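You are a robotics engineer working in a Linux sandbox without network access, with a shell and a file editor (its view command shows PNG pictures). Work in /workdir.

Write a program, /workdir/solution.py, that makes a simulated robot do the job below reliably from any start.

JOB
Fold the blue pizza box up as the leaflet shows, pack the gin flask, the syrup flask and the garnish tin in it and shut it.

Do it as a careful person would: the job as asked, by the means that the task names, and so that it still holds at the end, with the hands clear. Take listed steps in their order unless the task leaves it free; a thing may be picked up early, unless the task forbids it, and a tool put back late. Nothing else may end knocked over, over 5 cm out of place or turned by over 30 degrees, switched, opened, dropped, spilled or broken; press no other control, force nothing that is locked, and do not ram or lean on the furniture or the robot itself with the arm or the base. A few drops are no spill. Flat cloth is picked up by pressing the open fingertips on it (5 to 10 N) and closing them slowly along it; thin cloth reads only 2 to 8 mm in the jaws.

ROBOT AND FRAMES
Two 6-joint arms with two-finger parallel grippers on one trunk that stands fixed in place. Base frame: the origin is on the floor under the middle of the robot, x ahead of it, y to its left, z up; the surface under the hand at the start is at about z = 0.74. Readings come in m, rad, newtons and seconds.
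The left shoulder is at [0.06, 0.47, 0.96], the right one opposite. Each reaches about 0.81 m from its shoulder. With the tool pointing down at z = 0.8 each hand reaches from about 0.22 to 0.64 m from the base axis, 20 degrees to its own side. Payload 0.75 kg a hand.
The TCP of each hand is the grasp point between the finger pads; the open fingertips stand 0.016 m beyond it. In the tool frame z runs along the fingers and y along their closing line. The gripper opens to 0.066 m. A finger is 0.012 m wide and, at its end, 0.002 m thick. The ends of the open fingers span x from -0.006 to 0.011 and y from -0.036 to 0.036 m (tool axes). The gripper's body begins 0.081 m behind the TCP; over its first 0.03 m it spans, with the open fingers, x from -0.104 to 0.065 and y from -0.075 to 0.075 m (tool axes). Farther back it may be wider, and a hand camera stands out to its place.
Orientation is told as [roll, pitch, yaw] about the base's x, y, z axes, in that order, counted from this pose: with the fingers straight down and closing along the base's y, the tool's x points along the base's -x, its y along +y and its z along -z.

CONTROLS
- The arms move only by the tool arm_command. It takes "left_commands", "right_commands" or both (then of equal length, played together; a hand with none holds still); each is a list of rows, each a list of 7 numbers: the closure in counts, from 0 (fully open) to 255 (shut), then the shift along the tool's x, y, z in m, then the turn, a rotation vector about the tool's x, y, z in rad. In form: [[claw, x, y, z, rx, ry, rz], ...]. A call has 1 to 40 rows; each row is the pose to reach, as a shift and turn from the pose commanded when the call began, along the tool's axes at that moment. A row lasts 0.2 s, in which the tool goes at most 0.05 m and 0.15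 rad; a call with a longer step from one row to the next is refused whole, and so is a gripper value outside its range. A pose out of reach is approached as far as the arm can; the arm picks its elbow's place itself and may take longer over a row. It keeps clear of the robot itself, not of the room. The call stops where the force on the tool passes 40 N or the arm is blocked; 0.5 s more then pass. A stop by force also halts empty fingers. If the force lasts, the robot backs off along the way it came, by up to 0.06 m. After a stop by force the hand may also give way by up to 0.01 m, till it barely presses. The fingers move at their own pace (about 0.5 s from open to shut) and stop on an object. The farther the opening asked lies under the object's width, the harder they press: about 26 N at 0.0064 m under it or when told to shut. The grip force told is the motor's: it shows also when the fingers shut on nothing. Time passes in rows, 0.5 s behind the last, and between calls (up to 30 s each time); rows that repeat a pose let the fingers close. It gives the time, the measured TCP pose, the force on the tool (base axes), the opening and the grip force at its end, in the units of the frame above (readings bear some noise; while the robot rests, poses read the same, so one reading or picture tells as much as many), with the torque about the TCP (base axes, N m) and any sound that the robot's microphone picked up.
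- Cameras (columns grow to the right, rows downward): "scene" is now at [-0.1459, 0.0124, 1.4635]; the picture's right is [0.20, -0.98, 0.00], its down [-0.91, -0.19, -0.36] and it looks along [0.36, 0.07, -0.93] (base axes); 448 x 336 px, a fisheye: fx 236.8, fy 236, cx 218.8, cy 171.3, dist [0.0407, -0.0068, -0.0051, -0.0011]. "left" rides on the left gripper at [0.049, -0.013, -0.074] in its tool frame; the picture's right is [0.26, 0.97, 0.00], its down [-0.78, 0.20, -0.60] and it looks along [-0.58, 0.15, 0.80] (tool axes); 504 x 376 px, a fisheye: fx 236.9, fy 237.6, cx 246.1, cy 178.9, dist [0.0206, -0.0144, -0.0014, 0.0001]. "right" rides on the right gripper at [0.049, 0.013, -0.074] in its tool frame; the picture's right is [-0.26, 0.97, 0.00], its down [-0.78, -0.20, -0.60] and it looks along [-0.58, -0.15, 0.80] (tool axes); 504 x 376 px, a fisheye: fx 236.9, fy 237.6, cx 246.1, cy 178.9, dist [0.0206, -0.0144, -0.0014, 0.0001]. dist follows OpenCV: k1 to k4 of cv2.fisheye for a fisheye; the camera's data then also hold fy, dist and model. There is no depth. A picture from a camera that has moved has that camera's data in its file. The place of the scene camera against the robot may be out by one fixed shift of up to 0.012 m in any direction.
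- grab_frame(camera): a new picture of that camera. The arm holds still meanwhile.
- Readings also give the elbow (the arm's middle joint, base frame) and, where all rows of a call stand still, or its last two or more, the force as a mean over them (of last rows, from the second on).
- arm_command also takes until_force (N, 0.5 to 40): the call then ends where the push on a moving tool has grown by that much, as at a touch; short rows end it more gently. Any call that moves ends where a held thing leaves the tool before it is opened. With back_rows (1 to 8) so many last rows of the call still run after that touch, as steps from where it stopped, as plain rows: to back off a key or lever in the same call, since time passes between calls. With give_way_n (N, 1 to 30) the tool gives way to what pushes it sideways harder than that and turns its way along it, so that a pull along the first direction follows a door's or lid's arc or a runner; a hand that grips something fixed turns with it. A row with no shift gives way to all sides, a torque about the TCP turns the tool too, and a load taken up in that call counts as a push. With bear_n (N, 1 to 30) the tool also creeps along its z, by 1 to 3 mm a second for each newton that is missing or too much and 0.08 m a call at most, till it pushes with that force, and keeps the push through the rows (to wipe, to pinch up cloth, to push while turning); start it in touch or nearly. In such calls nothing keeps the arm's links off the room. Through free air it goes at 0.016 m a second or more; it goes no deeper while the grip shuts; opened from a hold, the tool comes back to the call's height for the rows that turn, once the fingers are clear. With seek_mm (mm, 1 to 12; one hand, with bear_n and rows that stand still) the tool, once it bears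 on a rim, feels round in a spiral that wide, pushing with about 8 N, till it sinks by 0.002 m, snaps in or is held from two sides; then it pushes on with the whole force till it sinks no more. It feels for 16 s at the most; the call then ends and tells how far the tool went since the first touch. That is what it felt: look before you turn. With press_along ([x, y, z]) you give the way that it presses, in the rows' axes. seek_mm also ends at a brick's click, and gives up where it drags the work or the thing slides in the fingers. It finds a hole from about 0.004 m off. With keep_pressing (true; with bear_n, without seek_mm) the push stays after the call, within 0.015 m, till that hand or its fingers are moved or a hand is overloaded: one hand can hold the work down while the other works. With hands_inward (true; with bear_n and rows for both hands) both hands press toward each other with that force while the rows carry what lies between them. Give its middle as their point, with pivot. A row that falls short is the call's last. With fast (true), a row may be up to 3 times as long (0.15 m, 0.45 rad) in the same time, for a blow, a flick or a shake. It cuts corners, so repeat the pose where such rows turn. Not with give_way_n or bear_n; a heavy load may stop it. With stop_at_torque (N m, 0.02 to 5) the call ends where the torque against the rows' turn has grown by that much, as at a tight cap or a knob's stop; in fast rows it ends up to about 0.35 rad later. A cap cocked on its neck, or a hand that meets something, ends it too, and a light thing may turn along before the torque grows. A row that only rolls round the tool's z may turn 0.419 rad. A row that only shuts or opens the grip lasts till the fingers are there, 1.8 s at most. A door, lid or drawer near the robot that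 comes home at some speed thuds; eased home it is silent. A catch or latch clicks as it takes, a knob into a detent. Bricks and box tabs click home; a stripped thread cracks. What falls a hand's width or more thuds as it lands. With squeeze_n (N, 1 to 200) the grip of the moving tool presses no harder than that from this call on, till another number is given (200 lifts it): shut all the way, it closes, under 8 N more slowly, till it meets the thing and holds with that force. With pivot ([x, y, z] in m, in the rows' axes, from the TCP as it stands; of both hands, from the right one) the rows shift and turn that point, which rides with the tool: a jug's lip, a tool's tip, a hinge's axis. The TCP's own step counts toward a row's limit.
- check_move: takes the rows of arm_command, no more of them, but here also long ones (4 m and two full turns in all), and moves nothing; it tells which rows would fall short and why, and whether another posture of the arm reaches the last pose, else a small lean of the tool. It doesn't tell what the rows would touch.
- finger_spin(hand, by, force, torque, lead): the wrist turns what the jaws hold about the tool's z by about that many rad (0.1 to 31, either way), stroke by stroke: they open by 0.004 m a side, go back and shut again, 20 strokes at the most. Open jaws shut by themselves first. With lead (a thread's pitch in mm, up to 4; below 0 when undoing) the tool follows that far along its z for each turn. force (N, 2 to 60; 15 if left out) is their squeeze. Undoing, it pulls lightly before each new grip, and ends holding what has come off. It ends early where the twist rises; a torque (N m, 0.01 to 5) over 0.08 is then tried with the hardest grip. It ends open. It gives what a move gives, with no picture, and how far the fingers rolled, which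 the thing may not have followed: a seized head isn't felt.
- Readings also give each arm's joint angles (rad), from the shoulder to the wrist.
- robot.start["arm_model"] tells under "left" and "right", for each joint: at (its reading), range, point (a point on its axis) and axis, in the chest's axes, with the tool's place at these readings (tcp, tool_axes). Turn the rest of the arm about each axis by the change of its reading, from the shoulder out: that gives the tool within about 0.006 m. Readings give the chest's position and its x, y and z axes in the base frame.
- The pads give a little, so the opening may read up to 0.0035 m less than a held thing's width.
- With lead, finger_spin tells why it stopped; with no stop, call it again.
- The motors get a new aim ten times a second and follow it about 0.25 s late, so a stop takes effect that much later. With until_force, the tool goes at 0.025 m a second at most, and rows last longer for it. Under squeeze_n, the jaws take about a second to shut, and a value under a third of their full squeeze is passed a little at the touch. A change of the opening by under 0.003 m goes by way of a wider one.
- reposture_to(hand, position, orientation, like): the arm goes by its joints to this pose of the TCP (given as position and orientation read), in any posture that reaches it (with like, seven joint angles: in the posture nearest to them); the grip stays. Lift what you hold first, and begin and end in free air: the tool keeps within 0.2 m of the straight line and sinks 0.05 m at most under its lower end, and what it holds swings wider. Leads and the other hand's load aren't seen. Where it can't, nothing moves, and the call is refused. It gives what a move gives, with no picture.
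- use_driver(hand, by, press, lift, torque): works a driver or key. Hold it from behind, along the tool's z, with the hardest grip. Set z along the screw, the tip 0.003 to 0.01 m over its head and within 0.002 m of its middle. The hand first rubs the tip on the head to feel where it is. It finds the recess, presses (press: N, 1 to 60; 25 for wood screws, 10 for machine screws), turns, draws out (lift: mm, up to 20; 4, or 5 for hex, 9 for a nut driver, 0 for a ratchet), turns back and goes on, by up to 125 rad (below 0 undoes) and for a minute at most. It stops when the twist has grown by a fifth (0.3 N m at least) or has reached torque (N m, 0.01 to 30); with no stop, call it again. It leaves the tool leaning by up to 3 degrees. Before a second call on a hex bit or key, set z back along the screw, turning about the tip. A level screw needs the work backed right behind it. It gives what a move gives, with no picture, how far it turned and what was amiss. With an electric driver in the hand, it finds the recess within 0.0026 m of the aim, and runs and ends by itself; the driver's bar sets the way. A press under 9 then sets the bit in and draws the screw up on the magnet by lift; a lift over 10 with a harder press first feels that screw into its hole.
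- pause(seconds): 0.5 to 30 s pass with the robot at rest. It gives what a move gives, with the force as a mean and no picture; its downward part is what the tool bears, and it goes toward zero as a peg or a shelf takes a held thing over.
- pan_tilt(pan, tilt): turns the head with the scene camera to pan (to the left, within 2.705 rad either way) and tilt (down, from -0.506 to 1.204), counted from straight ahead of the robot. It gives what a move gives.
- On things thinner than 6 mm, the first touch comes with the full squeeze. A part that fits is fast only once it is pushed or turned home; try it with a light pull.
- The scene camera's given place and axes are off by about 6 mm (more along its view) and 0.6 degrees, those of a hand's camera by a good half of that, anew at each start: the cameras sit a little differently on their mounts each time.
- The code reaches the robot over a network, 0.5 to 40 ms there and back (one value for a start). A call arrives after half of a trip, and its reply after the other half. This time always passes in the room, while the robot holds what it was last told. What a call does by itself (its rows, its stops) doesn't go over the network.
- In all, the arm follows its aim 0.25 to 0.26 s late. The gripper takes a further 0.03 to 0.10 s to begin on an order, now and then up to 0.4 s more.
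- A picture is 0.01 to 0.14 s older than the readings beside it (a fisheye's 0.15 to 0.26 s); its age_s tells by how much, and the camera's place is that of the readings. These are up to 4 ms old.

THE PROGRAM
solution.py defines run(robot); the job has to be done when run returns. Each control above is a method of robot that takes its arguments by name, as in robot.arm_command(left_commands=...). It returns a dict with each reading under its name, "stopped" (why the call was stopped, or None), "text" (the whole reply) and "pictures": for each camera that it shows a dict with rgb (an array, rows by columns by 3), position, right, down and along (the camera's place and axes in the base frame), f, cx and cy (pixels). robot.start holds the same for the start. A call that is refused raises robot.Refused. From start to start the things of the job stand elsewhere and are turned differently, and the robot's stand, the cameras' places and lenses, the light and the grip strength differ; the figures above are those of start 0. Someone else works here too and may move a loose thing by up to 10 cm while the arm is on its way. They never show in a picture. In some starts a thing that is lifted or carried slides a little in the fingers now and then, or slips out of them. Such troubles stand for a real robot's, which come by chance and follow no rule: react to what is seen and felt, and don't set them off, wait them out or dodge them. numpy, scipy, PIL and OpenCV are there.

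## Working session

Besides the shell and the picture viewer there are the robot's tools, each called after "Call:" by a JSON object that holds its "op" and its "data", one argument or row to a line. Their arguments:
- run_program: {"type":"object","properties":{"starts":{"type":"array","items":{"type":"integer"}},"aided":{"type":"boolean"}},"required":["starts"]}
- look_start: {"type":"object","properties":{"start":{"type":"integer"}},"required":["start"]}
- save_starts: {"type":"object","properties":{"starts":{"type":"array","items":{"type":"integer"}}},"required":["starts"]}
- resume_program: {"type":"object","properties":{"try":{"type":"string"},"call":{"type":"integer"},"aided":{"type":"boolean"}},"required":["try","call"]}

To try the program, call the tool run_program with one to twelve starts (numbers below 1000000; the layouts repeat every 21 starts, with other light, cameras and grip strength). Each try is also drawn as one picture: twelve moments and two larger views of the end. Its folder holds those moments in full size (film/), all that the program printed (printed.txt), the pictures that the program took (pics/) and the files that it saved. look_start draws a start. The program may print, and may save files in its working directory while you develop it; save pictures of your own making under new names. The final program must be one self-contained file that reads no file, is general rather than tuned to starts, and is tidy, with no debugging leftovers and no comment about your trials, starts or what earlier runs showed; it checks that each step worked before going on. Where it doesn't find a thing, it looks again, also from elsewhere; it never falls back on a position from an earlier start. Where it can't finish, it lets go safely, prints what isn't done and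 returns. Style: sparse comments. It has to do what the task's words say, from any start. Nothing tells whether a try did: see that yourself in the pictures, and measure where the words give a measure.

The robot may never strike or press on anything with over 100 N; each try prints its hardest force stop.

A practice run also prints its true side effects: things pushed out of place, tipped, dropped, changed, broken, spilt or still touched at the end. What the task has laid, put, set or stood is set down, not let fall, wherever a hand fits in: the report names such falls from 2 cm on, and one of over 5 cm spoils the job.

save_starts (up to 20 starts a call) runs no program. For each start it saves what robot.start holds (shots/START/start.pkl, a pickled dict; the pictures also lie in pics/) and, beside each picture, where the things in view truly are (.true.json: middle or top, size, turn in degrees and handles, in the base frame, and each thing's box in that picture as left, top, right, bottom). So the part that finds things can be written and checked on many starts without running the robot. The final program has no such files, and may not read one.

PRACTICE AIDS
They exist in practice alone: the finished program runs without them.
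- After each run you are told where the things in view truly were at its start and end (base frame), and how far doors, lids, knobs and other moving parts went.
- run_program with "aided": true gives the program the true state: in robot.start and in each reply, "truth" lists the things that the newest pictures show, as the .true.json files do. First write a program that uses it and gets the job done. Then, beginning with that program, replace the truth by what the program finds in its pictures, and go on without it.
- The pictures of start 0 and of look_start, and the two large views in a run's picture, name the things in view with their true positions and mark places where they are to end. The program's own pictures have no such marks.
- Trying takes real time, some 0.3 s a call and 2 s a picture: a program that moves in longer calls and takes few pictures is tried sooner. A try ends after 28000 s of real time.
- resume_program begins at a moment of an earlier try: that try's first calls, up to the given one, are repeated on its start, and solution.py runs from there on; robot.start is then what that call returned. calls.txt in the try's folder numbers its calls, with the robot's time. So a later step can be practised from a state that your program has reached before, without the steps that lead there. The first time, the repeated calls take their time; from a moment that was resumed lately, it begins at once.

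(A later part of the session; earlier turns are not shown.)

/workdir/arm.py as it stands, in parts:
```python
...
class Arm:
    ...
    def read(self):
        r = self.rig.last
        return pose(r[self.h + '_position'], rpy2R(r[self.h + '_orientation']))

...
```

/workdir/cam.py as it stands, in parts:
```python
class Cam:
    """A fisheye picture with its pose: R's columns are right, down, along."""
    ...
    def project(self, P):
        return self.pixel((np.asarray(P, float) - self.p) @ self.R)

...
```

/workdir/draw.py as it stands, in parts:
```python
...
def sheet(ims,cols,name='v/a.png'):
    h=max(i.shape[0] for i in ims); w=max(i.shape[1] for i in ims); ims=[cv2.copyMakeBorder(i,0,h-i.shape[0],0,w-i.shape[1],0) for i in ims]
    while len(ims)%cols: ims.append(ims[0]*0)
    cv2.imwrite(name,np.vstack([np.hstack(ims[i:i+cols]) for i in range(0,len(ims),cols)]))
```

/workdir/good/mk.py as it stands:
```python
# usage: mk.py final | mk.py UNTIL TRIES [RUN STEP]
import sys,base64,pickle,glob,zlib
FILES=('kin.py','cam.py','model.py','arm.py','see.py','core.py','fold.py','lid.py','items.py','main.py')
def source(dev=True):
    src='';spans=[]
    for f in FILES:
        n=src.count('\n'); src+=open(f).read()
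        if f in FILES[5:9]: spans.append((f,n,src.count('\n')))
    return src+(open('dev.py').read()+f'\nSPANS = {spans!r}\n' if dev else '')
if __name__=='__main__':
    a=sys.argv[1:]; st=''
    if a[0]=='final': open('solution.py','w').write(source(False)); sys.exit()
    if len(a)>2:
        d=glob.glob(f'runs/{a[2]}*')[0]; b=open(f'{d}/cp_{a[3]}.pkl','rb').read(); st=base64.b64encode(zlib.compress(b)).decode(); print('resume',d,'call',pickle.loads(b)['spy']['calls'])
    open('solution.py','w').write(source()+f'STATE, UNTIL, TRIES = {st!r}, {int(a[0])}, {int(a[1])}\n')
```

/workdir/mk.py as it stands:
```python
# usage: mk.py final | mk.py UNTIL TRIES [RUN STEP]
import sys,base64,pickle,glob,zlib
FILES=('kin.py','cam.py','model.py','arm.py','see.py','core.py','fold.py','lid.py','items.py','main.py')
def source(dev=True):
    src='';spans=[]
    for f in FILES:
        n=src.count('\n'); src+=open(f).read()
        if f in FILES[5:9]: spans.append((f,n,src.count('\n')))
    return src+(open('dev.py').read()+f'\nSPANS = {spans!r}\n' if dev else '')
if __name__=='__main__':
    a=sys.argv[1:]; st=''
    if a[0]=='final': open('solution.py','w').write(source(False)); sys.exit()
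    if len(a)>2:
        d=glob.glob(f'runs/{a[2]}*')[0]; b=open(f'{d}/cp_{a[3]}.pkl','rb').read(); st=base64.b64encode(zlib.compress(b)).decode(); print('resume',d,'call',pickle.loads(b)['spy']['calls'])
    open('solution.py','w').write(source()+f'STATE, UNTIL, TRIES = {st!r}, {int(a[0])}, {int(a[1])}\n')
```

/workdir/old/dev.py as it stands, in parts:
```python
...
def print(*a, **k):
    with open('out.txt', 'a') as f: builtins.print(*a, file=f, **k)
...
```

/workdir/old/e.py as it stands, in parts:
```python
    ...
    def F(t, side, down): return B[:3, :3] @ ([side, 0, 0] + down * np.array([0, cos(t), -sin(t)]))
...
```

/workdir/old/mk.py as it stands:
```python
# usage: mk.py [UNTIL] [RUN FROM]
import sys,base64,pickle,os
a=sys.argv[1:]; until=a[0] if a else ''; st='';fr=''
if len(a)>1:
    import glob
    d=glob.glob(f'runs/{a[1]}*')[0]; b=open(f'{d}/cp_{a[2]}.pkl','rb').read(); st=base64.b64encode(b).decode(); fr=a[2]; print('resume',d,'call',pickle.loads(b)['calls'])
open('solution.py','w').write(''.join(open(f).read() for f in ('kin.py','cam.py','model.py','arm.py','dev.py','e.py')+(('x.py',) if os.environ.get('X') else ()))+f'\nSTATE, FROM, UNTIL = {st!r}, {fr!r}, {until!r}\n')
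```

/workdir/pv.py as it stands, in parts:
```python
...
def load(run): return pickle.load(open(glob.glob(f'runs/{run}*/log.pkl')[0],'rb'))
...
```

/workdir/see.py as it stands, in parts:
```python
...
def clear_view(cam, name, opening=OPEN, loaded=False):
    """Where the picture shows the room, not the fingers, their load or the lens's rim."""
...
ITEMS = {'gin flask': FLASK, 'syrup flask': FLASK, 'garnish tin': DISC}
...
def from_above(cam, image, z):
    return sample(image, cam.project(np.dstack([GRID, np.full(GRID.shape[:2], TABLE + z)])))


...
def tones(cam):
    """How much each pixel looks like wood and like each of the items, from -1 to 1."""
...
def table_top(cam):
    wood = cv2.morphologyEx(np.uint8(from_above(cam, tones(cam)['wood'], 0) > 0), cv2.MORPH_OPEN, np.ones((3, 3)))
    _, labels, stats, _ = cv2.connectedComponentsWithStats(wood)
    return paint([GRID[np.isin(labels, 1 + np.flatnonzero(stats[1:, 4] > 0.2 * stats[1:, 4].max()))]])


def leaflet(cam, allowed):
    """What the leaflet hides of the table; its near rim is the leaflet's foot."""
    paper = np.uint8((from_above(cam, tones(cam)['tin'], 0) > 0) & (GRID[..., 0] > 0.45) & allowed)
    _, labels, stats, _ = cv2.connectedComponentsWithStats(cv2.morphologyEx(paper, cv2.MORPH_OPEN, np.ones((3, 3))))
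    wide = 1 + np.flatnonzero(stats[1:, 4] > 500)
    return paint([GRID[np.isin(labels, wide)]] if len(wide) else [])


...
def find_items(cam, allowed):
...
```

```bash
cd /workdir && grep -n 'items #' runs/082_start36/out.txt | grep survey | cut -c1-120; python3 pv.py 082_start36 2 1 496 && sed -n '/^def tones/,/^def paint/p' see.py; sed -n '/^def best_match/,/^def table_top/p' see.py
```

```text
9:   items #14 survey:110<find_things:158 gin[7 6 7] syr[7 1 5] gar[357 -185 0]
92:   items #99 survey:110 gin[5 8 0] syr[7 4 -5] gar[351 -324 0]
136:   items #142 survey:110 syr[6 9 2] gin[6 8 0] gar[499 -407 0]
138:   items #144 survey:110 syr[6 9 2] gin[6 8 0] gar[538 -461 0]
249:   items #273 survey:110 syr[6 9 2] gin[6 8 0] gar[499 -407 0]
459:   items #496 survey:110 gin[5 5 0] syr[4 4 -1] gar[499 -407 0]
462:   items #498 survey:110 gin[5 5 0] syr[4 4 -1] gar[499 -407 0]
465:   items #500 survey:110 gin[5 5 0] syr[4 4 -1] gar[499 -407 0]
468:   items #502 survey:110 gin[5 5 0] syr[4 4 -1] gar[502 -545 0]
def tones(cam):
    """How much each pixel looks like wood and like each of the items, from -1 to 1."""
    f = np.log(cv2.GaussianBlur(cam.rgb.astype(np.float32), (0, 0), 0.6) + 8)
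    u, v, top = f[..., 1] - f[..., 0], f[..., 2] - f[..., 1], f.max(2)
    warm = (u + v < -0.2) & (top > 4.7) & (np.abs(u - v / 1.9) < 0.15)
    if warm.sum() < 200:
        raise Failed('the table is out of view')
    lime = u - v / 1.9 - np.median((u - v / 1.9)[warm])
    shade = np.median((u + v)[warm])
    fold = lambda *parts: np.clip(np.min(parts, 0), -1, 1).astype(np.float32)
    flask = fold((lime - 0.17) / 0.12, (-0.05 - v) / 0.1, (top - 3.3) / 0.3)
    pale = fold((u + v - 0.55 * shade) / (-0.25 * shade), (0.22 - u - v) / 0.1, (0.15 - lime) / 0.08, (top - 4.0) / 0.3)
    wood = fold((0.4 * shade - u - v) / 0.05, (0.13 - np.abs(lime)) / 0.05, (top - np.median(top[warm]) + 0.8) / 0.2)
    return {'wood': wood, 'flask': flask, 'green': fold((u - 0.03) / 0.08, flask), 'tin': np.where(top > 4.3, pale, pale * 0.2)}


def table_top(cam):
    wood = cv2.morphologyEx(np.uint8(from_above(cam, tones(cam)['wood'], 0) > 0), cv2.MORPH_OPEN, np.ones((3, 3)))
    _, labels, stats, _ = cv2.connectedComponentsWithStats(wood)
    return paint([GRID[np.isin(labels, 1 + np.flatnonzero(stats[1:, 4] > 0.2 * stats[1:, 4].max()))]])


def leaflet(cam, allowed):
    """What the leaflet hides of the table; its near rim is the leaflet's foot."""
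    paper = np.uint8((from_above(cam, tones(cam)['tin'], 0) > 0) & (GRID[..., 0] > 0.45) & allowed)
    _, labels, stats, _ = cv2.connectedComponentsWithStats(cv2.morphologyEx(paper, cv2.MORPH_OPEN, np.ones((3, 3))))
    wide = 1 + np.flatnonzero(stats[1:, 4] > 500)
    return paint([GRID[np.isin(labels, wide)]] if len(wide) else [])


def find_box(cam, B, angles, turns, radius):
    """The box's most likely places within the radius of B, one for each list of turns."""
    mask = paint([cam.on_plane(cam.project(P), TABLE) for P in box_shapes(B, angles)])
    image = from_above(cam, blueness(cam.rgb), 0)
    found = [best_match(image, mask, B[:3, 3], some, near(B[:3, 3], radius), 6) for some in turns]
    return [pose([x, y, TABLE], Rz(turn) @ B[:3, :3]) for x, y, turn, _ in found]


def find_items(cam, allowed):
    found, here, tone = {}, planar(0.4, 0, 0), tones(cam)
    flasks, green = (from_above(cam, tone[k] * cam.view, 0.014) for k in ('flask', 'green'))
    shape = paint([footprint(FLASK[:2] + FLASK[6:], here), footprint(FLASK[2:6], here)])
    for _ in range(2):
        x, y, turn, score = best_match(flasks, shape, here[:3, 3], range(0, 360, 10), allowed)
        if score > 0.35:
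            body = paint([footprint(FLASK, planar(x, y, turn))])
            found.setdefault('gin flask' if green[body].mean() > -0.6 else 'syrup flask', planar(x, y, turn))
            flasks[body] = -1
    x, y, _, score = best_match(from_above(cam, tone['tin'] * cam.view, 0.022), paint([footprint(DISC, here)]), here[:3, 3], [0], allowed, 4)
    if score > 0.4:
        found['garnish tin'] = planar(x, y, 0)
    return found


def fit_flask(cam, T):
    state = lambda x: pose([0.005 * x[0], 0.005 * x[1], 0]) @ T @ pose([0, 0, 0], Rz(x[2] * 0.1))
    return state(fit(cam, tones(cam)['flask'], GLASS, lambda x: {0: state(x)}, 3, (20, 8), 3)[0])


def fit_tin(cam, T):
    """Fits the two rings of the lid's label and rim, whose size also gives the distance."""
    image = np.log(cv2.GaussianBlur(cam.rgb.astype(np.float32), (0, 0), 0.7) + 20)
    ring = np.array([(cos(a), sin(a), 0) for a in range(0, 360, 12)])
    top = T[:3, 3] + [0, 0, 0.024]
    for span in 0.012, 0.002:
        x, y, k = np.stack(np.meshgrid(*[np.linspace(-span, span, 13)] * 3)).reshape(3, -1)
        P = top + np.c_[x, y, 0 * x] + np.outer(2 * k, (top - cam.p) / np.linalg.norm(top - cam.p))
        at = lambda r: sample(image, cam.project(P[:, None] + r * ring))
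        edge = lambda r: np.tanh(np.linalg.norm(at(r - 0.0012) - at(r + 0.0012), axis=2) / 0.5).mean(1)
        top = P[np.argmax(edge(0.0184) + edge(0.0235) - 0.03 * ((P[:, 2] - TABLE - 0.024) / 0.008) ** 2)]
    return pose(top - [0, 0, 0.024], T[:3, :3])


def face_points(outline):
    P = np.array(outline, np.float32)
    grid = np.stack(np.meshgrid(*map(np.arange, P.min(0), P.max(0) + 0.1, (2.0, 2.0))), -1).reshape(-1, 2)
    way = np.roll(P, -1, 0) - P
    inside = ((grid[:, None] - P) * (way[:, ::-1] * [-1, 1])).sum(2).min(1) > -1e-3
    return np.c_[grid[inside], np.full(inside.sum(), 3)] / 1000


FACES = {name: face_points(panel[3]) for name, panel in PANELS.items()}
FINGER = np.array([(x, y, 16 - s) for s in (0, 12, 24, 36, 48) for x in (-4 - s / 8, 3.5, 10 + s / 8) for y in (0, 1.5 + 0.31 * s, 3 + 0.62 * s)]) / 1000
BODY = np.array([(x, y, -81) for x in range(-104, 70, 13) for w in [75 if abs(x) < 30 else 30] for y in np.linspace(-w, w, 7)]) / 1000


def box_heights(B, angles):
    F = panel_frames(angles)
    P = np.vstack([apply(B @ F[name], points) for name, points in FACES.items()])
    H = np.zeros(GRID.shape[:2], np.float32)
    np.maximum.at(H, spots(P), np.float32(P[:, 2] - TABLE))
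    return H


def spots(P):
    return tuple(np.clip(cells(P)[:, ::-1], 0, np.array(GRID.shape[:2]) - 1).T)


def clearance(H, T, opening):
    """How far the hand at T stays above the heights H."""
    finger = FINGER + [0, opening / 2, 0]
    P = apply(T, np.vstack([finger, finger * [1, -1, 1], BODY]))
    return (P[:, 2] - TABLE - H[spots(P)]).min()
def best_match(image, mask, centre, turns, allowed, ring=3):
    """Where, and turned by how much about its centre, the mask fits the image best: x, y, turn and score."""
    c = cells(centre)
    r = int(np.abs(np.argwhere(mask)[:, ::-1] - c).max() * 1.2) + ring + 3
    best = (0, 0, 0, -9)
    for turn in turns:
        M = cv2.getRotationMatrix2D(tuple(map(float, c)), turn, 1)
        M[:, 2] += r - c
        inner = cv2.warpAffine(mask.astype(np.float32), M, (2 * r + 1, 2 * r + 1))
        rim = cv2.dilate(inner, np.ones((2 * ring + 1,) * 2)) - inner
        score = cv2.filter2D(image, -1, inner / inner.sum() - rim / rim.sum(), borderType=cv2.BORDER_CONSTANT) / 2
        at = np.unravel_index(np.where(allowed, score, -9).argmax(), score.shape)
        best = max(best, (*GRID[at], D(turn), score[at]), key=lambda b: b[3])
    return best


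def near(centre, radius):
    return np.linalg.norm(GRID - centre[:2], axis=2) < radius


def tones(cam):
    """How much each pixel looks like wood and like each of the items, from -1 to 1."""
    f = np.log(cv2.GaussianBlur(cam.rgb.astype(np.float32), (0, 0), 0.6) + 8)
    u, v, top = f[..., 1] - f[..., 0], f[..., 2] - f[..., 1], f.max(2)
    warm = (u + v < -0.2) & (top > 4.7) & (np.abs(u - v / 1.9) < 0.15)
    if warm.sum() < 200:
        raise Failed('the table is out of view')
    lime = u - v / 1.9 - np.median((u - v / 1.9)[warm])
    shade = np.median((u + v)[warm])
    fold = lambda *parts: np.clip(np.min(parts, 0), -1, 1).astype(np.float32)
    flask = fold((lime - 0.17) / 0.12, (-0.05 - v) / 0.1, (top - 3.3) / 0.3)
    pale = fold((u + v - 0.55 * shade) / (-0.25 * shade), (0.22 - u - v) / 0.1, (0.15 - lime) / 0.08, (top - 4.0) / 0.3)
    wood = fold((0.4 * shade - u - v) / 0.05, (0.13 - np.abs(lime)) / 0.05, (top - np.median(top[warm]) + 0.8) / 0.2)
    return {'wood': wood, 'flask': flask, 'green': fold((u - 0.03) / 0.08, flask), 'tin': np.where(top > 4.3, pale, pale * 0.2)}


def table_top(cam):
```

View /workdir/v/a.png

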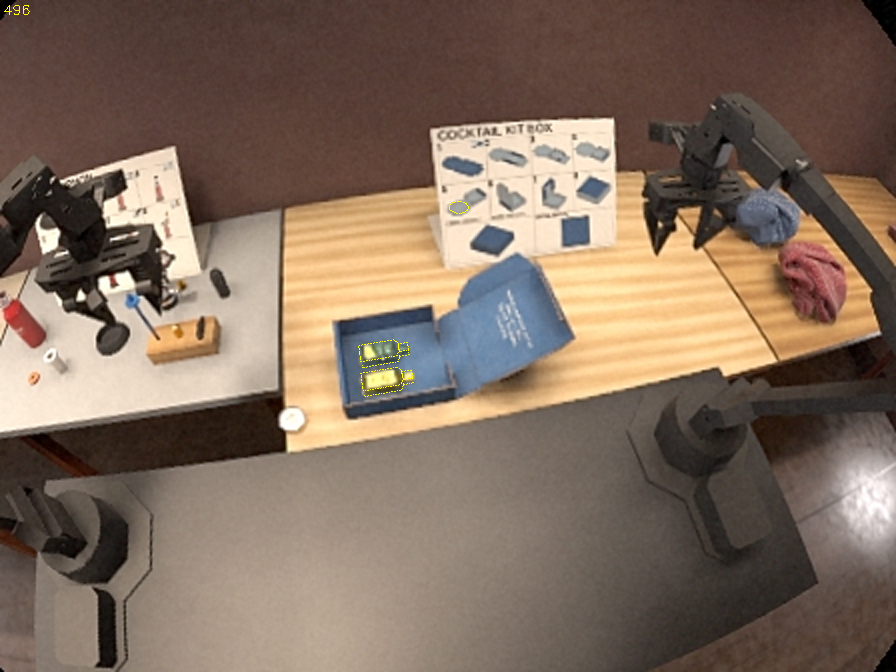

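Call:
{"op": "save_starts", "data": {
  "starts": [100,101,102,103,104,105,106,107,108,109,110,111,112,113,114,115,116,117,118,119]
}}

```text
shots/100: start.pkl, pics/000_scene.true.json, pics/000_right.true.json, pics/000_left.true.json
shots/101: start.pkl, pics/000_scene.true.json, pics/000_right.true.json, pics/000_left.true.json
shots/102: start.pkl, pics/000_scene.true.json, pics/000_right.true.json, pics/000_left.true.json
shots/103: start.pkl, pics/000_scene.true.json, pics/000_right.true.json, pics/000_left.true.json
shots/104: start.pkl, pics/000_scene.true.json, pics/000_right.true.json, pics/000_left.true.json
shots/105: start.pkl, pics/000_scene.true.json, pics/000_right.true.json, pics/000_left.true.json
shots/106: start.pkl, pics/000_scene.true.json, pics/000_right.true.json, pics/000_left.true.json
shots/107: start.pkl, pics/000_scene.true.json, pics/000_right.true.json, pics/000_left.true.json
shots/108: start.pkl, pics/000_scene.true.json, pics/000_right.true.json, pics/000_left.true.json
shots/109: start.pkl, pics/000_scene.true.json, pics/000_right.true.json, pics/000_left.true.json
shots/110: start.pkl, pics/000_scene.true.json, pics/000_right.true.json, pics/000_left.true.json
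shots/111: start.pkl, pics/000_scene.true.json, pics/000_right.true.json, pics/000_left.true.json
shots/112: start.pkl, pics/000_scene.true.json, pics/000_right.true.json, pics/000_left.true.json
shots/113: start.pkl, pics/000_scene.true.json, pics/000_right.true.json, pics/000_left.true.json
shots/114: start.pkl, pics/000_scene.true.json, pics/000_right.true.json, pics/000_left.true.json
shots/115: start.pkl, pics/000_scene.true.json, pics/000_right.true.json, pics/000_left.true.json
shots/116: start.pkl, pics/000_scene.true.json, pics/000_right.true.json, pics/000_left.true.json
shots/117: start.pkl, pics/000_scene.true.json, pics/000_right.true.json, pics/000_left.true.json
shots/118: start.pkl, pics/000_scene.true.json, pics/000_right.true.json, pics/000_left.true.json
shots/119: start.pkl, pics/000_scene.true.json, pics/000_right.true.json, pics/000_left.true.json
```

Call:
{"op": "save_starts", "data": {
  "starts": [120,121,122,123,124,125,126,127,128,129,130,131,132,133,134,135,136,137,138,139]
}}

```text
shots/120: start.pkl, pics/000_scene.true.json, pics/000_right.true.json, pics/000_left.true.json
shots/121: start.pkl, pics/000_scene.true.json, pics/000_right.true.json, pics/000_left.true.json
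shots/122: start.pkl, pics/000_scene.true.json, pics/000_right.true.json, pics/000_left.true.json
shots/123: start.pkl, pics/000_scene.true.json, pics/000_right.true.json, pics/000_left.true.json
shots/124: start.pkl, pics/000_scene.true.json, pics/000_right.true.json, pics/000_left.true.json
shots/125: start.pkl, pics/000_scene.true.json, pics/000_right.true.json, pics/000_left.true.json
shots/126: start.pkl, pics/000_scene.true.json, pics/000_right.true.json, pics/000_left.true.json
shots/127: start.pkl, pics/000_scene.true.json, pics/000_right.true.json, pics/000_left.true.json
shots/128: start.pkl, pics/000_scene.true.json, pics/000_right.true.json, pics/000_left.true.json
shots/129: start.pkl, pics/000_scene.true.json, pics/000_right.true.json, pics/000_left.true.json
shots/130: start.pkl, pics/000_scene.true.json, pics/000_right.true.json, pics/000_left.true.json
shots/131: start.pkl, pics/000_scene.true.json, pics/000_right.true.json, pics/000_left.true.json
shots/132: start.pkl, pics/000_scene.true.json, pics/000_right.true.json, pics/000_left.true.json
shots/133: start.pkl, pics/000_scene.true.json, pics/000_right.true.json, pics/000_left.true.json
shots/134: start.pkl, pics/000_scene.true.json, pics/000_right.true.json, pics/000_left.true.json
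shots/135: start.pkl, pics/000_scene.true.json, pics/000_right.true.json, pics/000_left.true.json
shots/136: start.pkl, pics/000_scene.true.json, pics/000_right.true.json, pics/000_left.true.json
shots/137: start.pkl, pics/000_scene.true.json, pics/000_right.true.json, pics/000_left.true.json
shots/138: start.pkl, pics/000_scene.true.json, pics/000_right.true.json, pics/000_left.true.json
shots/139: start.pkl, pics/000_scene.true.json, pics/000_right.true.json, pics/000_left.true.json
```

Call:
{"op": "save_starts", "data": {
  "starts": [140,141,142,143,144,145,146,147,148,149,150,151,152,153,154,155,156,157,158,159]
}}

```text
shots/140: start.pkl, pics/000_scene.true.json, pics/000_right.true.json, pics/000_left.true.json
shots/141: start.pkl, pics/000_scene.true.json, pics/000_right.true.json, pics/000_left.true.json
shots/142: start.pkl, pics/000_scene.true.json, pics/000_right.true.json, pics/000_left.true.json
shots/143: start.pkl, pics/000_scene.true.json, pics/000_right.true.json, pics/000_left.true.json
shots/144: start.pkl, pics/000_scene.true.json, pics/000_right.true.json, pics/000_left.true.json
shots/145: start.pkl, pics/000_scene.true.json, pics/000_right.true.json, pics/000_left.true.json
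shots/146: start.pkl, pics/000_scene.true.json, pics/000_right.true.json, pics/000_left.true.json
shots/147: start.pkl, pics/000_scene.true.json, pics/000_right.true.json, pics/000_left.true.json
shots/148: start.pkl, pics/000_scene.true.json, pics/000_right.true.json, pics/000_left.true.json
shots/149: start.pkl, pics/000_scene.true.json, pics/000_right.true.json, pics/000_left.true.json
shots/150: start.pkl, pics/000_scene.true.json, pics/000_right.true.json, pics/000_left.true.json
shots/151: start.pkl, pics/000_scene.true.json, pics/000_right.true.json, pics/000_left.true.json
shots/152: start.pkl, pics/000_scene.true.json, pics/000_right.true.json, pics/000_left.true.json
shots/153: start.pkl, pics/000_scene.true.json, pics/000_right.true.json, pics/000_left.true.json
shots/154: start.pkl, pics/000_scene.true.json, pics/000_right.true.json, pics/000_left.true.json
shots/155: start.pkl, pics/000_scene.true.json, pics/000_right.true.json, pics/000_left.true.json
shots/156: start.pkl, pics/000_scene.true.json, pics/000_right.true.json, pics/000_left.true.json
shots/157: start.pkl, pics/000_scene.true.json, pics/000_right.true.json, pics/000_left.true.json
shots/158: start.pkl, pics/000_scene.true.json, pics/000_right.true.json, pics/000_left.true.json
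shots/159: start.pkl, pics/000_scene.true.json, pics/000_right.true.json, pics/000_left.true.json
```

```bash
cd /workdir && cat cam.py; sed -n '/^CELL/,/^def paint/p;/^def blueness/,/^$/p;/^def clear_view/,/^$/p' see.py model.py; python3 -c "
import json;j=json.load(open('shots/20/pics/000_scene.true.json'));j=j if isinstance(j,list) else j['things'];print([t for t in j if t['name'] in('leaflet','garnish tin')])"; cat draw.py | head -30
```

```text
class Cam:
    """A fisheye picture with its pose: R's columns are right, down, along."""

    def __init__(self, d):
        self.rgb = np.asarray(d['rgb'])
        self.p = np.array(d['position'], float)
        u, _, vt = np.linalg.svd(np.array([d['right'], d['down'], d['along']], float).T)
        self.R = u @ vt
        self.f = np.array([d['f'], d.get('fy', d['f'])], float)
        self.c = np.array([d['cx'], d['cy']], float)
        self.k = np.array(d.get('dist', [0, 0, 0, 0]), float)

    def bend(self, t):
        s, k = t * t, self.k
        return t * (1 + s * (k[0] + s * (k[1] + s * (k[2] + s * k[3]))))

    def pixel(self, X):
        r = np.maximum(np.hypot(X[..., 0], X[..., 1]), 1e-9)
        t = np.minimum(np.arctan2(r, X[..., 2]), 1.35)
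        return X[..., :2] * (self.bend(t) / r)[..., None] * self.f + self.c

    def project(self, P):
        return self.pixel((np.asarray(P, float) - self.p) @ self.R)

    def ray(self, uv):
        m = (np.asarray(uv, float) - self.c) / self.f
        r = np.maximum(np.linalg.norm(m, axis=-1), 1e-9)
        t = r.copy()
        for _ in range(6):
            t = np.minimum(t + r - self.bend(t), 1.4)
        return np.concatenate([m * (np.sin(t) / r)[..., None], np.cos(t)[..., None]], -1)

    def on_plane(self, uv, z):
        d = self.ray(uv) @ self.R.T
        return self.p + d * ((z - self.p[2]) / np.minimum(d[..., 2], -1e-3))[..., None]


def sample(img, uv):
    m = uv.astype(np.float32)
    return cv2.remap(img, m[..., 0], m[..., 1], cv2.INTER_LINEAR, borderMode=cv2.BORDER_CONSTANT)
def clear_view(cam, name, opening=OPEN, loaded=False):
    """Where the picture shows the room, not the fingers, their load or the lens's rim."""
    mask = np.zeros(cam.rgb.shape[:2], np.uint8)
    cv2.circle(mask, tuple(map(int, cam.c)), 250, 1, -1)
    for finger, way in zip(FINGERS, (1, -1)) if name in SIDE else []:
        P = np.array(finger, float)
        shift = way * (OPEN - opening) * np.outer(1200 + 8 * np.maximum(P[:, 1], 0), [1, -0.22])
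        cv2.fillPoly(mask, [np.int32((P + shift) * [SIDE[name], 1] + cam.c)], 0)
    if loaded:
        cv2.ellipse(mask, tuple(map(int, cam.c - [0, 20])), (85, 150), -14 * SIDE[name], 0, 360, 0, -1)
    return mask.astype(np.float32)

def blueness(rgb):
    f = cv2.GaussianBlur(rgb.astype(np.float32), (0, 0), 0.6)
    return np.clip(5 * (f[..., 2] - f[..., 0]) / (f[..., 2] + f[..., 0] + 16), -1, 1)

CELL = 0.003
GRID = np.stack(np.meshgrid(np.arange(0.1, 0.85, CELL), np.arange(-0.75, 0.48, CELL), indexing='ij'), -1)
DISC = [(24 * cos(a), 24 * sin(a)) for a in range(0, 360, 30)]
FLASK = [(19, -46), (19, 22), (9, 28), (9, 46), (-9, 46), (-9, 28), (-19, 22), (-19, -46)]
ITEMS = {'gin flask': FLASK, 'syrup flask': FLASK, 'garnish tin': DISC}
GLASS = [Prism(0, FLASK[:3] + FLASK[5:], 1, 21, [1] * 8, [1, 21]), Prism(0, FLASK[2:6], 3, 19, [1] * 6, [3, 19])]


def from_above(cam, image, z):
    return sample(image, cam.project(np.dstack([GRID, np.full(GRID.shape[:2], TABLE + z)])))


def cells(P):
    return np.int32(np.rint((np.asarray(P)[..., 1::-1] - GRID[0, 0, ::-1]) / CELL))


def footprint(outline, T):
    return apply(T, np.c_[outline, np.zeros(len(outline))] / 1000)


def paint(shapes, margin=0.0):
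[{'name': 'garnish tin', 'centre': [0.614, -0.066, 0.752], 'size': [0.048, 0.048, 0.024], 'yaw': -57.0, 'tilt': 0, 'foot_top_z': [0.74, 0.764], 'box': [219, 123, 230, 134]}]
def overlay(cam,prisms,frames,edges=None,K=1.0,text='',rot=True,prior=None):
    im=(255*(cam.rgb[...,::-1]/255.)**.8).astype(np.uint8); im=cv2.resize(im,None,fx=K,fy=K,interpolation=cv2.INTER_CUBIC)
    for fr,col in ((prior,(255,0,255)),(frames,(0,255,255))):
        if fr is None: continue
        P=np.vstack([apply(fr[p.part],p.marks) for p in prisms]); uv=cam.project(P); ok=cast(cam,prisms,fr,uv)[0]>np.linalg.norm(P-cam.p,axis=1)-.008
        for u in uv[ok]:
            u=np.rint((u+.5)*K-.5).astype(int)
            if 0<=u[0]<im.shape[1] and 0<=u[1]<im.shape[0]: im[u[1],u[0]]=col
    if edges is not None:
        for u,f,s in zip(edges.uv,edges.found,edges.shown):
            if s: cv2.circle(im,tuple(np.rint((u+.5)*K-.5).astype(int).tolist()),1,(0,255,0) if f else (0,0,255),-1)
    if rot: im=cv2.rotate(im,cv2.ROTATE_180)
    cv2.putText(im,text,(3,14),0,.45,(0,255,255),1); return im
def sheet(ims,cols,name='v/a.png'):
    h=max(i.shape[0] for i in ims); w=max(i.shape[1] for i in ims); ims=[cv2.copyMakeBorder(i,0,h-i.shape[0],0,w-i.shape[1],0) for i in ims]
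    while len(ims)%cols: ims.append(ims[0]*0)
    cv2.imwrite(name,np.vstack([np.hstack(ims[i:i+cols]) for i in range(0,len(ims),cols)]))
```

```bash
cd /workdir && cat > tset.py <<'EOF'
import sys,glob,pickle,zlib,json
from mk import source
exec(source(False)+open('draw.py').read())
def cam_of(e):
    c=Cam.__new__(Cam); vars(c).update(e['cam']); c.rgb=cv2.imdecode(c.rgb,1); c.view=np.frombuffer(zlib.decompress(c.view),np.uint8).reshape(c.rgb.shape[:2]).astype(np.float32); return c
def shots(h='scene'):
    for d in sorted(glob.glob('shots/*'),key=lambda d:int(d[6:])):
        s=pickle.load(open(d+'/start.pkl','rb')); c=Cam(s['pictures'][h]); c.view=clear_view(c,h)
        j=json.load(open(d+f'/pics/000_{h}.true.json')); yield 's'+d[6:],c,{t['name']:t for t in (j if isinstance(j,list) else j['things'])}
def parked():
    seen=set()
    for d in sorted(glob.glob('runs/0[789]*'),reverse=True):
        n=d.split('start')[-1]
        try: L=pickle.load(open(d+'/log.pkl','rb'))
        except: continue
        E=[e for e in L if 'items' in e and 'find_things' in e['where']]
        if n not in seen and E: seen.add(n); yield 'r'+n,cam_of(E[0]),E[0]['things']
EOF
cat > t.py <<'EOF'
from tset import *
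rows=[]
for n,c,T in itertools.chain(parked(),shots()):
    f=np.log(cv2.GaussianBlur(c.rgb.astype(np.float32),(0,0),.6)+8); u,v,top=f[...,1]-f[...,0],f[...,2]-f[...,1],f.max(2)
    warm=(u+v<-.2)&(top>4.7)&(np.abs(u-v/1.9)<.15)
    if warm.sum()<200 or 'garnish tin' not in T: continue
    tp=table_top(c); wood=from_above(c,u+v,0)[tp&(from_above(c,tones(c)['wood'],0)>0)]
    x='%s shade %.2f wood %.2f top %.2f'%(n,np.median((u+v)[warm]),np.median(wood),np.median(top[warm]))
    t=T['garnish tin']; l,a,r,b=t['box']; box=f[a:b+1,l:r+1].reshape(-1,3); k=np.argsort(-box[:,2])[:len(box)//4]
    x+=' | tin %.2f top %.2f'%(np.median(box[k,2]-box[k,0]),np.median(box[k].max(1)))
    if 'leaflet' in T and 'box' in T['leaflet']:
        l,a,r,b=T['leaflet']['box']; box=f[max(a,0):b+1,max(l,0):r+1].reshape(-1,3); k=np.argsort(-box[:,2])[:len(box)//4]
        x+=' | paper %.2f top %.2f'%(np.median(box[k,2]-box[k,0]),np.median(box[k].max(1)))
    lf=leaflet(c,tp); al=tp&(lf.cumsum(0)==0); F=find_items(c,al)
    x+=' leaf %d '%lf.sum()+' '.join('%s:%s'%(k[:3],'%.0f'%(1000*np.linalg.norm(F[k][:2,3]-T[k]['centre'][:2])) if k in F else '-') for k in ITEMS if k in T)
    print(x)
EOF
python3 t.py
```

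```text
Traceback (most recent call last):
  File "/workdir/t.py", line 9, in <module>
    t=T['garnish tin']; l,a,r,b=t['box']; box=f[a:b+1,l:r+1].reshape(-1,3); k=np.argsort(-box[:,2])[:len(box)//4]
                                ~^^^^^^^
KeyError: 'box'
```

```bash
cd /workdir && python3 - <<'EOF'
s=open('t.py').read()
s=s.replace("l,a,r,b=t['box'];","px,py=np.rint(c.project(np.array(t['centre'])+[0,0,.012])).astype(int); l,a,r,b=t.get('box',(px-6,py-6,px+6,py+6));")
open('t.py','w').write(s)
EOF
python3 t.py 2>&1 | sed 's/shade //; s/wood //; s/top //g'
```

```text
r39 -0.59 -0.58 5.34 | tin -0.19 5.48 leaf 11305 gin:5 syr:4 gar:4
r36 -0.26 -0.29 5.16 | tin -0.09 5.56 leaf 0 gin:9 syr:7 gar:402
r32 -0.49 -0.47 5.14 | tin -0.05 5.33 leaf 18702 gin:5 syr:3 gar:3
r20 -0.46 -0.44 5.46 | tin -0.06 5.55 leaf 9479 gin:4 syr:4 gar:3
r35 -0.50 -0.48 5.32 | tin -0.07 5.49 leaf 15699 gin:5 syr:4 gar:8
r29 -0.23 -0.35 5.07 | tin -0.03 5.57 leaf 4312 gin:4 syr:10 gar:7
r10 -0.56 -0.54 5.37 | tin -0.14 5.42 leaf 18436 gin:5 syr:6 gar:7
r19 -0.50 -0.49 5.39 | tin -0.11 5.49 leaf 10410 gin:4 syr:7 gar:7
r16 -0.47 -0.44 5.50 | tin -0.08 5.56 leaf 19570 gin:6 syr:5 gar:7
r13 -0.55 -0.54 5.48 | tin -0.12 5.54 leaf 21799 gin:5 syr:4 gar:6
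r9 -0.53 -0.51 5.30 | tin -0.14 5.37 leaf 11556 gin:10 syr:6 gar:3
r7 -0.49 -0.47 5.37 | tin -0.03 5.50 leaf 10620 gin:4 syr:2 gar:6
r6 -0.54 -0.53 5.47 | tin -0.17 5.48 leaf 7974 gin:9 syr:7 gar:7
r2 -0.53 -0.52 5.37 | tin -0.10 5.44 leaf 13040 gin:6 syr:4 gar:3
r4 -0.47 -0.46 5.45 | tin -0.04 5.56 leaf 15580 gin:0 syr:2 gar:4
r5 -0.49 -0.47 5.50 | tin -0.09 5.55 leaf 17962 gin:6 syr:6 gar:8
r1 -0.49 -0.48 5.22 | tin -0.08 5.46 leaf 10680 gin:1 syr:2 gar:7
r15 -0.45 -0.44 5.36 | tin -0.03 5.51 leaf 14086 gin:5 syr:5 gar:2
r11 -0.53 -0.51 5.40 | tin -0.10 5.54 leaf 22622 gin:8 syr:0 gar:4
r8 -0.58 -0.58 5.38 | tin -0.05 5.57 leaf 21629 gin:5 syr:11 gar:9
r18 -0.55 -0.55 5.44 | tin -0.14 5.54 leaf 11571 gin:3 syr:2 gar:4
r14 -0.54 -0.53 5.49 | tin -0.12 5.54 leaf 15689 gin:7 syr:6 gar:6
r3 -0.61 -0.61 5.09 | tin -0.09 5.32 leaf 16220 gin:5 syr:3 gar:6
r17 -0.52 -0.51 5.37 | tin -0.04 5.52 leaf 11960 gin:3 syr:2 gar:2
r12 -0.54 -0.59 5.27 | tin -0.19 5.45 leaf 12231 gin:7 syr:10 gar:5
r0 -0.52 -0.50 5.32 | tin -0.13 5.44 leaf 17042 gin:8 syr:3 gar:1
s0 -0.51 -0.50 5.32 | tin -0.13 5.40 leaf 7606 gin:35 syr:30 gar:26
s1 -0.47 -0.47 5.23 | tin -0.09 5.45 leaf 7802 gin:24 syr:27 gar:31
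s2 -0.49 -0.50 5.33 | tin -0.09 5.41 leaf 14836 gin:13 syr:9 gar:13
s3 -0.62 -0.62 5.04 | tin -0.20 5.22 | paper -0.17 5.14 leaf 20886 gin:13 syr:14 gar:10
s4 -0.46 -0.44 5.46 | tin -0.06 5.53 leaf 4688 gin:6 syr:6 gar:4
s5 -0.50 -0.46 5.49 | tin -0.09 5.52 leaf 21612 gin:12 syr:6 gar:11
s6 -0.54 -0.53 5.42 | tin -0.17 5.47 leaf 7055 gin:18 syr:18 gar:17
s7 -0.47 -0.48 5.38 | tin -0.07 5.47 leaf 10005 gin:7 syr:4 gar:6
s8 -0.59 -0.58 5.37 | tin -0.08 5.57 leaf 17924 gin:21 syr:14 gar:14
s9 -0.50 -0.51 5.31 | tin -0.15 5.31 leaf 11457 gin:13 syr:8 gar:6
s10 -0.56 -0.53 5.32 | tin -0.11 5.47 leaf 10912 gin:14 syr:16 gar:16
s11 -0.54 -0.51 5.39 | tin -0.39 5.50 leaf 19748 gin:12 syr:8 gar:167
s12 -0.49 -0.58 5.16 | tin -0.16 5.49 leaf 11136 gin:23 syr:- gar:22
s13 -0.55 -0.53 5.46 | tin -0.04 5.56 leaf 17299 gin:17 syr:13 gar:15
s14 -0.56 -0.53 5.47 | tin -0.20 5.46 leaf 14847 gin:16 syr:13 gar:261
s15 -0.45 -0.43 5.34 | tin -0.09 5.38 leaf 12370 gin:13 syr:16 gar:12
s16 -0.47 -0.44 5.45 | tin -0.12 5.52 leaf 18349 gin:7 syr:9 gar:14
s17 -0.49 -0.49 5.37 | tin -0.04 5.53 | paper -0.09 5.38 leaf 7192 gin:5 syr:5 gar:5
s18 -0.56 -0.54 5.42 | tin -0.49 5.51 | paper -0.14 5.45 leaf 8697 gin:20 syr:19 gar:22
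s19 -0.48 -0.48 5.39 | tin -0.10 5.51 leaf 13292 gin:4 syr:5 gar:5
s20 -0.46 -0.44 5.44 | tin -0.04 5.55 leaf 10534 gin:13 syr:15 gar:15
s100 -0.49 -0.50 5.35 | tin -0.08 5.44 leaf 7133 gin:9 syr:13 gar:12
s101 -0.53 -0.55 5.36 | tin -0.13 5.50 leaf 10136 gin:13 syr:19 gar:16
s102 -0.50 -0.48 5.49 | tin -0.12 5.52 leaf 12134 gin:19 syr:15 gar:22
s103 -0.49 -0.44 5.49 | tin -0.10 5.54 leaf 19948 gin:15 syr:10 gar:14
s104 -0.48 -0.48 5.41 | tin -0.10 5.45 leaf 8856 gin:4 syr:10 gar:10
s105 -0.50 -0.49 5.26 | tin -0.12 5.35 leaf 8079 gin:18 syr:16 gar:11
s106 -0.50 -0.50 5.37 | tin -0.05 5.54 leaf 9779 gin:8 syr:4 gar:10
s107 -0.38 -0.38 5.20 | tin 0.00 5.44 | paper 0.03 5.28 leaf 15126 gin:9 syr:9 gar:11
s108 -0.59 -0.56 5.34 | tin -0.20 5.46 leaf 11522 gin:3 syr:6 gar:9
s109 -0.27 -0.59 5.17 | tin -0.20 5.54 leaf 0 gin:3 syr:6 gar:-
s110 -0.63 -0.63 5.36 | tin -0.27 5.45 leaf 17590 gin:4 syr:10 gar:8
s111 -0.43 -0.40 5.31 | tin -0.01 5.49 leaf 8100 gin:5 syr:6 gar:7
s112 -0.55 -0.58 5.31 | tin -0.21 5.34 leaf 10260 gin:7 syr:9 gar:8
s113 -0.31 -0.44 5.16 | tin -0.15 5.57 leaf 4290 gin:8 syr:6 gar:-
s114 -0.49 -0.49 5.36 | tin -0.13 5.44 leaf 10893 gin:20 syr:15 gar:13
s115 -0.45 -0.45 5.50 | tin -0.10 5.47 leaf 20654 gin:1 syr:3 gar:2
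s116 -0.33 -0.30 5.48 | tin 0.02 5.53 leaf 18586 gin:9 syr:4 gar:11
s117 -0.54 -0.56 5.26 | tin -0.11 5.50 leaf 12688 gin:11 syr:13 gar:12
s118 -0.47 -0.46 5.40 | tin -0.05 5.43 leaf 11974 gin:15 syr:19 gar:18
s119 -0.57 -0.54 5.37 | tin -0.20 5.34 leaf 15144 gin:11 syr:10 gar:9
s120 -0.53 -0.49 5.47 | tin -0.16 5.52 | paper -0.12 5.54 leaf 12924 gin:10 syr:13 gar:13
s121 -0.48 -0.46 5.44 | tin -0.37 5.50 leaf 22344 gin:4 syr:4 gar:5
s122 -0.49 -0.56 5.31 | tin -0.17 5.51 leaf 33704 gin:12 syr:- gar:15
s123 -0.50 -0.47 5.35 | tin -0.10 5.47 | paper -0.09 5.42 leaf 14456 gin:11 syr:9 gar:16
s124 -0.59 -0.56 5.39 | tin -0.17 5.46 leaf 10102 gin:4 syr:6 gar:8
s125 -0.56 -0.53 5.22 | tin -0.15 5.37 leaf 7621 gin:4 syr:10 gar:8
s126 -0.46 -0.46 5.39 | tin -0.09 5.49 leaf 8732 gin:9 syr:4 gar:5
s127 -0.47 -0.45 5.35 | tin -0.04 5.45 leaf 9679 gin:5 syr:1 gar:5
s128 -0.37 -0.30 5.46 | tin 0.01 5.51 leaf 32310 gin:6 syr:6 gar:6
s129 -0.44 -0.46 5.36 | tin -0.03 5.57 leaf 15454 gin:11 syr:11 gar:10
s130 -0.55 -0.53 5.32 | tin -0.14 5.38 leaf 4449 gin:16 syr:16 gar:17
s131 -0.27 -0.19 5.33 | tin -0.05 5.57 leaf 27550 gin:16 syr:- gar:241
s132 -0.50 -0.50 5.39 | tin -0.09 5.51 leaf 8425 gin:9 syr:8 gar:7
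s133 -0.23 -0.51 5.00 | tin -0.23 5.48 leaf 0 gin:12 syr:11 gar:409
s134 -0.56 -0.56 5.43 | tin -0.12 5.57 | paper -0.22 5.48 leaf 20780 gin:22 syr:17 gar:15
s135 -0.55 -0.54 5.24 | tin -0.19 5.37 leaf 11888 gin:11 syr:12 gar:12
s136 -0.56 -0.54 5.42 | tin -0.04 5.56 leaf 8730 gin:21 syr:14 gar:20
s137 -0.50 -0.47 5.45 | tin -0.09 5.55 leaf 5506 gin:18 syr:15 gar:17
s138 -0.54 -0.59 5.31 | tin -0.15 5.52 leaf 9501 gin:19 syr:- gar:19
s139 -0.49 -0.57 5.30 | tin -0.17 5.50 leaf 10841 gin:6 syr:6 gar:7
s140 -0.26 -0.56 5.07 | tin -0.14 5.55 | paper -0.24 5.46 leaf 1025 gin:9 syr:10 gar:479
s141 -0.47 -0.44 5.36 | tin -0.08 5.46 | paper -0.07 5.44 leaf 16559 gin:16 syr:16 gar:15
s142 -0.39 -0.37 5.16 | tin -0.35 5.24 | paper -0.01 5.21 leaf 19268 gin:16 syr:16 gar:-
s143 -0.28 -0.49 5.13 | tin -0.14 5.55 leaf 0 gin:12 syr:21 gar:545
s144 -0.25 -0.43 5.10 | tin -0.20 5.49 leaf 0 gin:17 syr:16 gar:349
s145 -0.53 -0.54 5.29 | tin -0.15 5.40 leaf 9622 gin:9 syr:9 gar:11
s146 -0.50 -0.45 5.54 | tin -0.06 5.55 leaf 22537 gin:10 syr:12 gar:9
s147 -0.43 -0.40 5.23 | tin 0.02 5.36 leaf 6663 gin:17 syr:15 gar:13
s148 -0.44 -0.44 5.45 | tin -0.08 5.53 leaf 9510 gin:9 syr:10 gar:13
s149 -0.45 -0.43 5.55 | tin -0.07 5.57 | paper -0.07 5.57 leaf 14668 gin:1 syr:4 gar:3
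s150 -0.45 -0.44 5.27 | tin -0.04 5.42 leaf 15494 gin:14 syr:14 gar:13
s151 -0.56 -0.56 5.33 | tin -0.12 5.41 leaf 7652 gin:8 syr:11 gar:12
s152 -0.50 -0.47 5.36 | tin -0.10 5.47 | paper -0.11 5.46 leaf 13049 gin:2 syr:10 gar:5
s153 -0.52 -0.54 5.17 | tin -0.11 5.25 leaf 3859 gin:12 syr:14 gar:12
s154 -0.46 -0.46 5.37 | tin -0.06 5.52 leaf 6599 gin:15 syr:19 gar:18
s155 -0.48 -0.46 5.35 | tin -0.07 5.44 leaf 17807 gin:9 syr:6 gar:6
s156 -0.45 -0.43 5.31 | tin -0.09 5.35 leaf 11772 gin:8 syr:6 gar:7
s157 -0.26 -0.57 5.11 | tin -0.17 5.53 leaf 0 gin:16 syr:11 gar:342
s158 -0.50 -0.50 5.33 | tin -0.12 5.52 leaf 4347 gin:4 syr:8 gar:6
s159 -0.55 -0.54 5.37 | tin -0.09 5.53 leaf 12469 gin:14 syr:16 gar:12
```

```bash
cd /workdir && cat > t2.py <<'EOF'
from tset import *
want=sys.argv[2:]; ims=[]
for n,c,T in itertools.chain(parked(),shots()):
    if n in want: im=c.rgb[...,::-1].copy(); cv2.putText(im,n,(3,14),0,.5,(0,255,255),1); ims.append(im)
sheet(ims,int(sys.argv[1]))
EOF
python3 t2.py 3 r36 s131 s128 s116 s133 s142 s122 s14 s138
```

```text
(no output)
```

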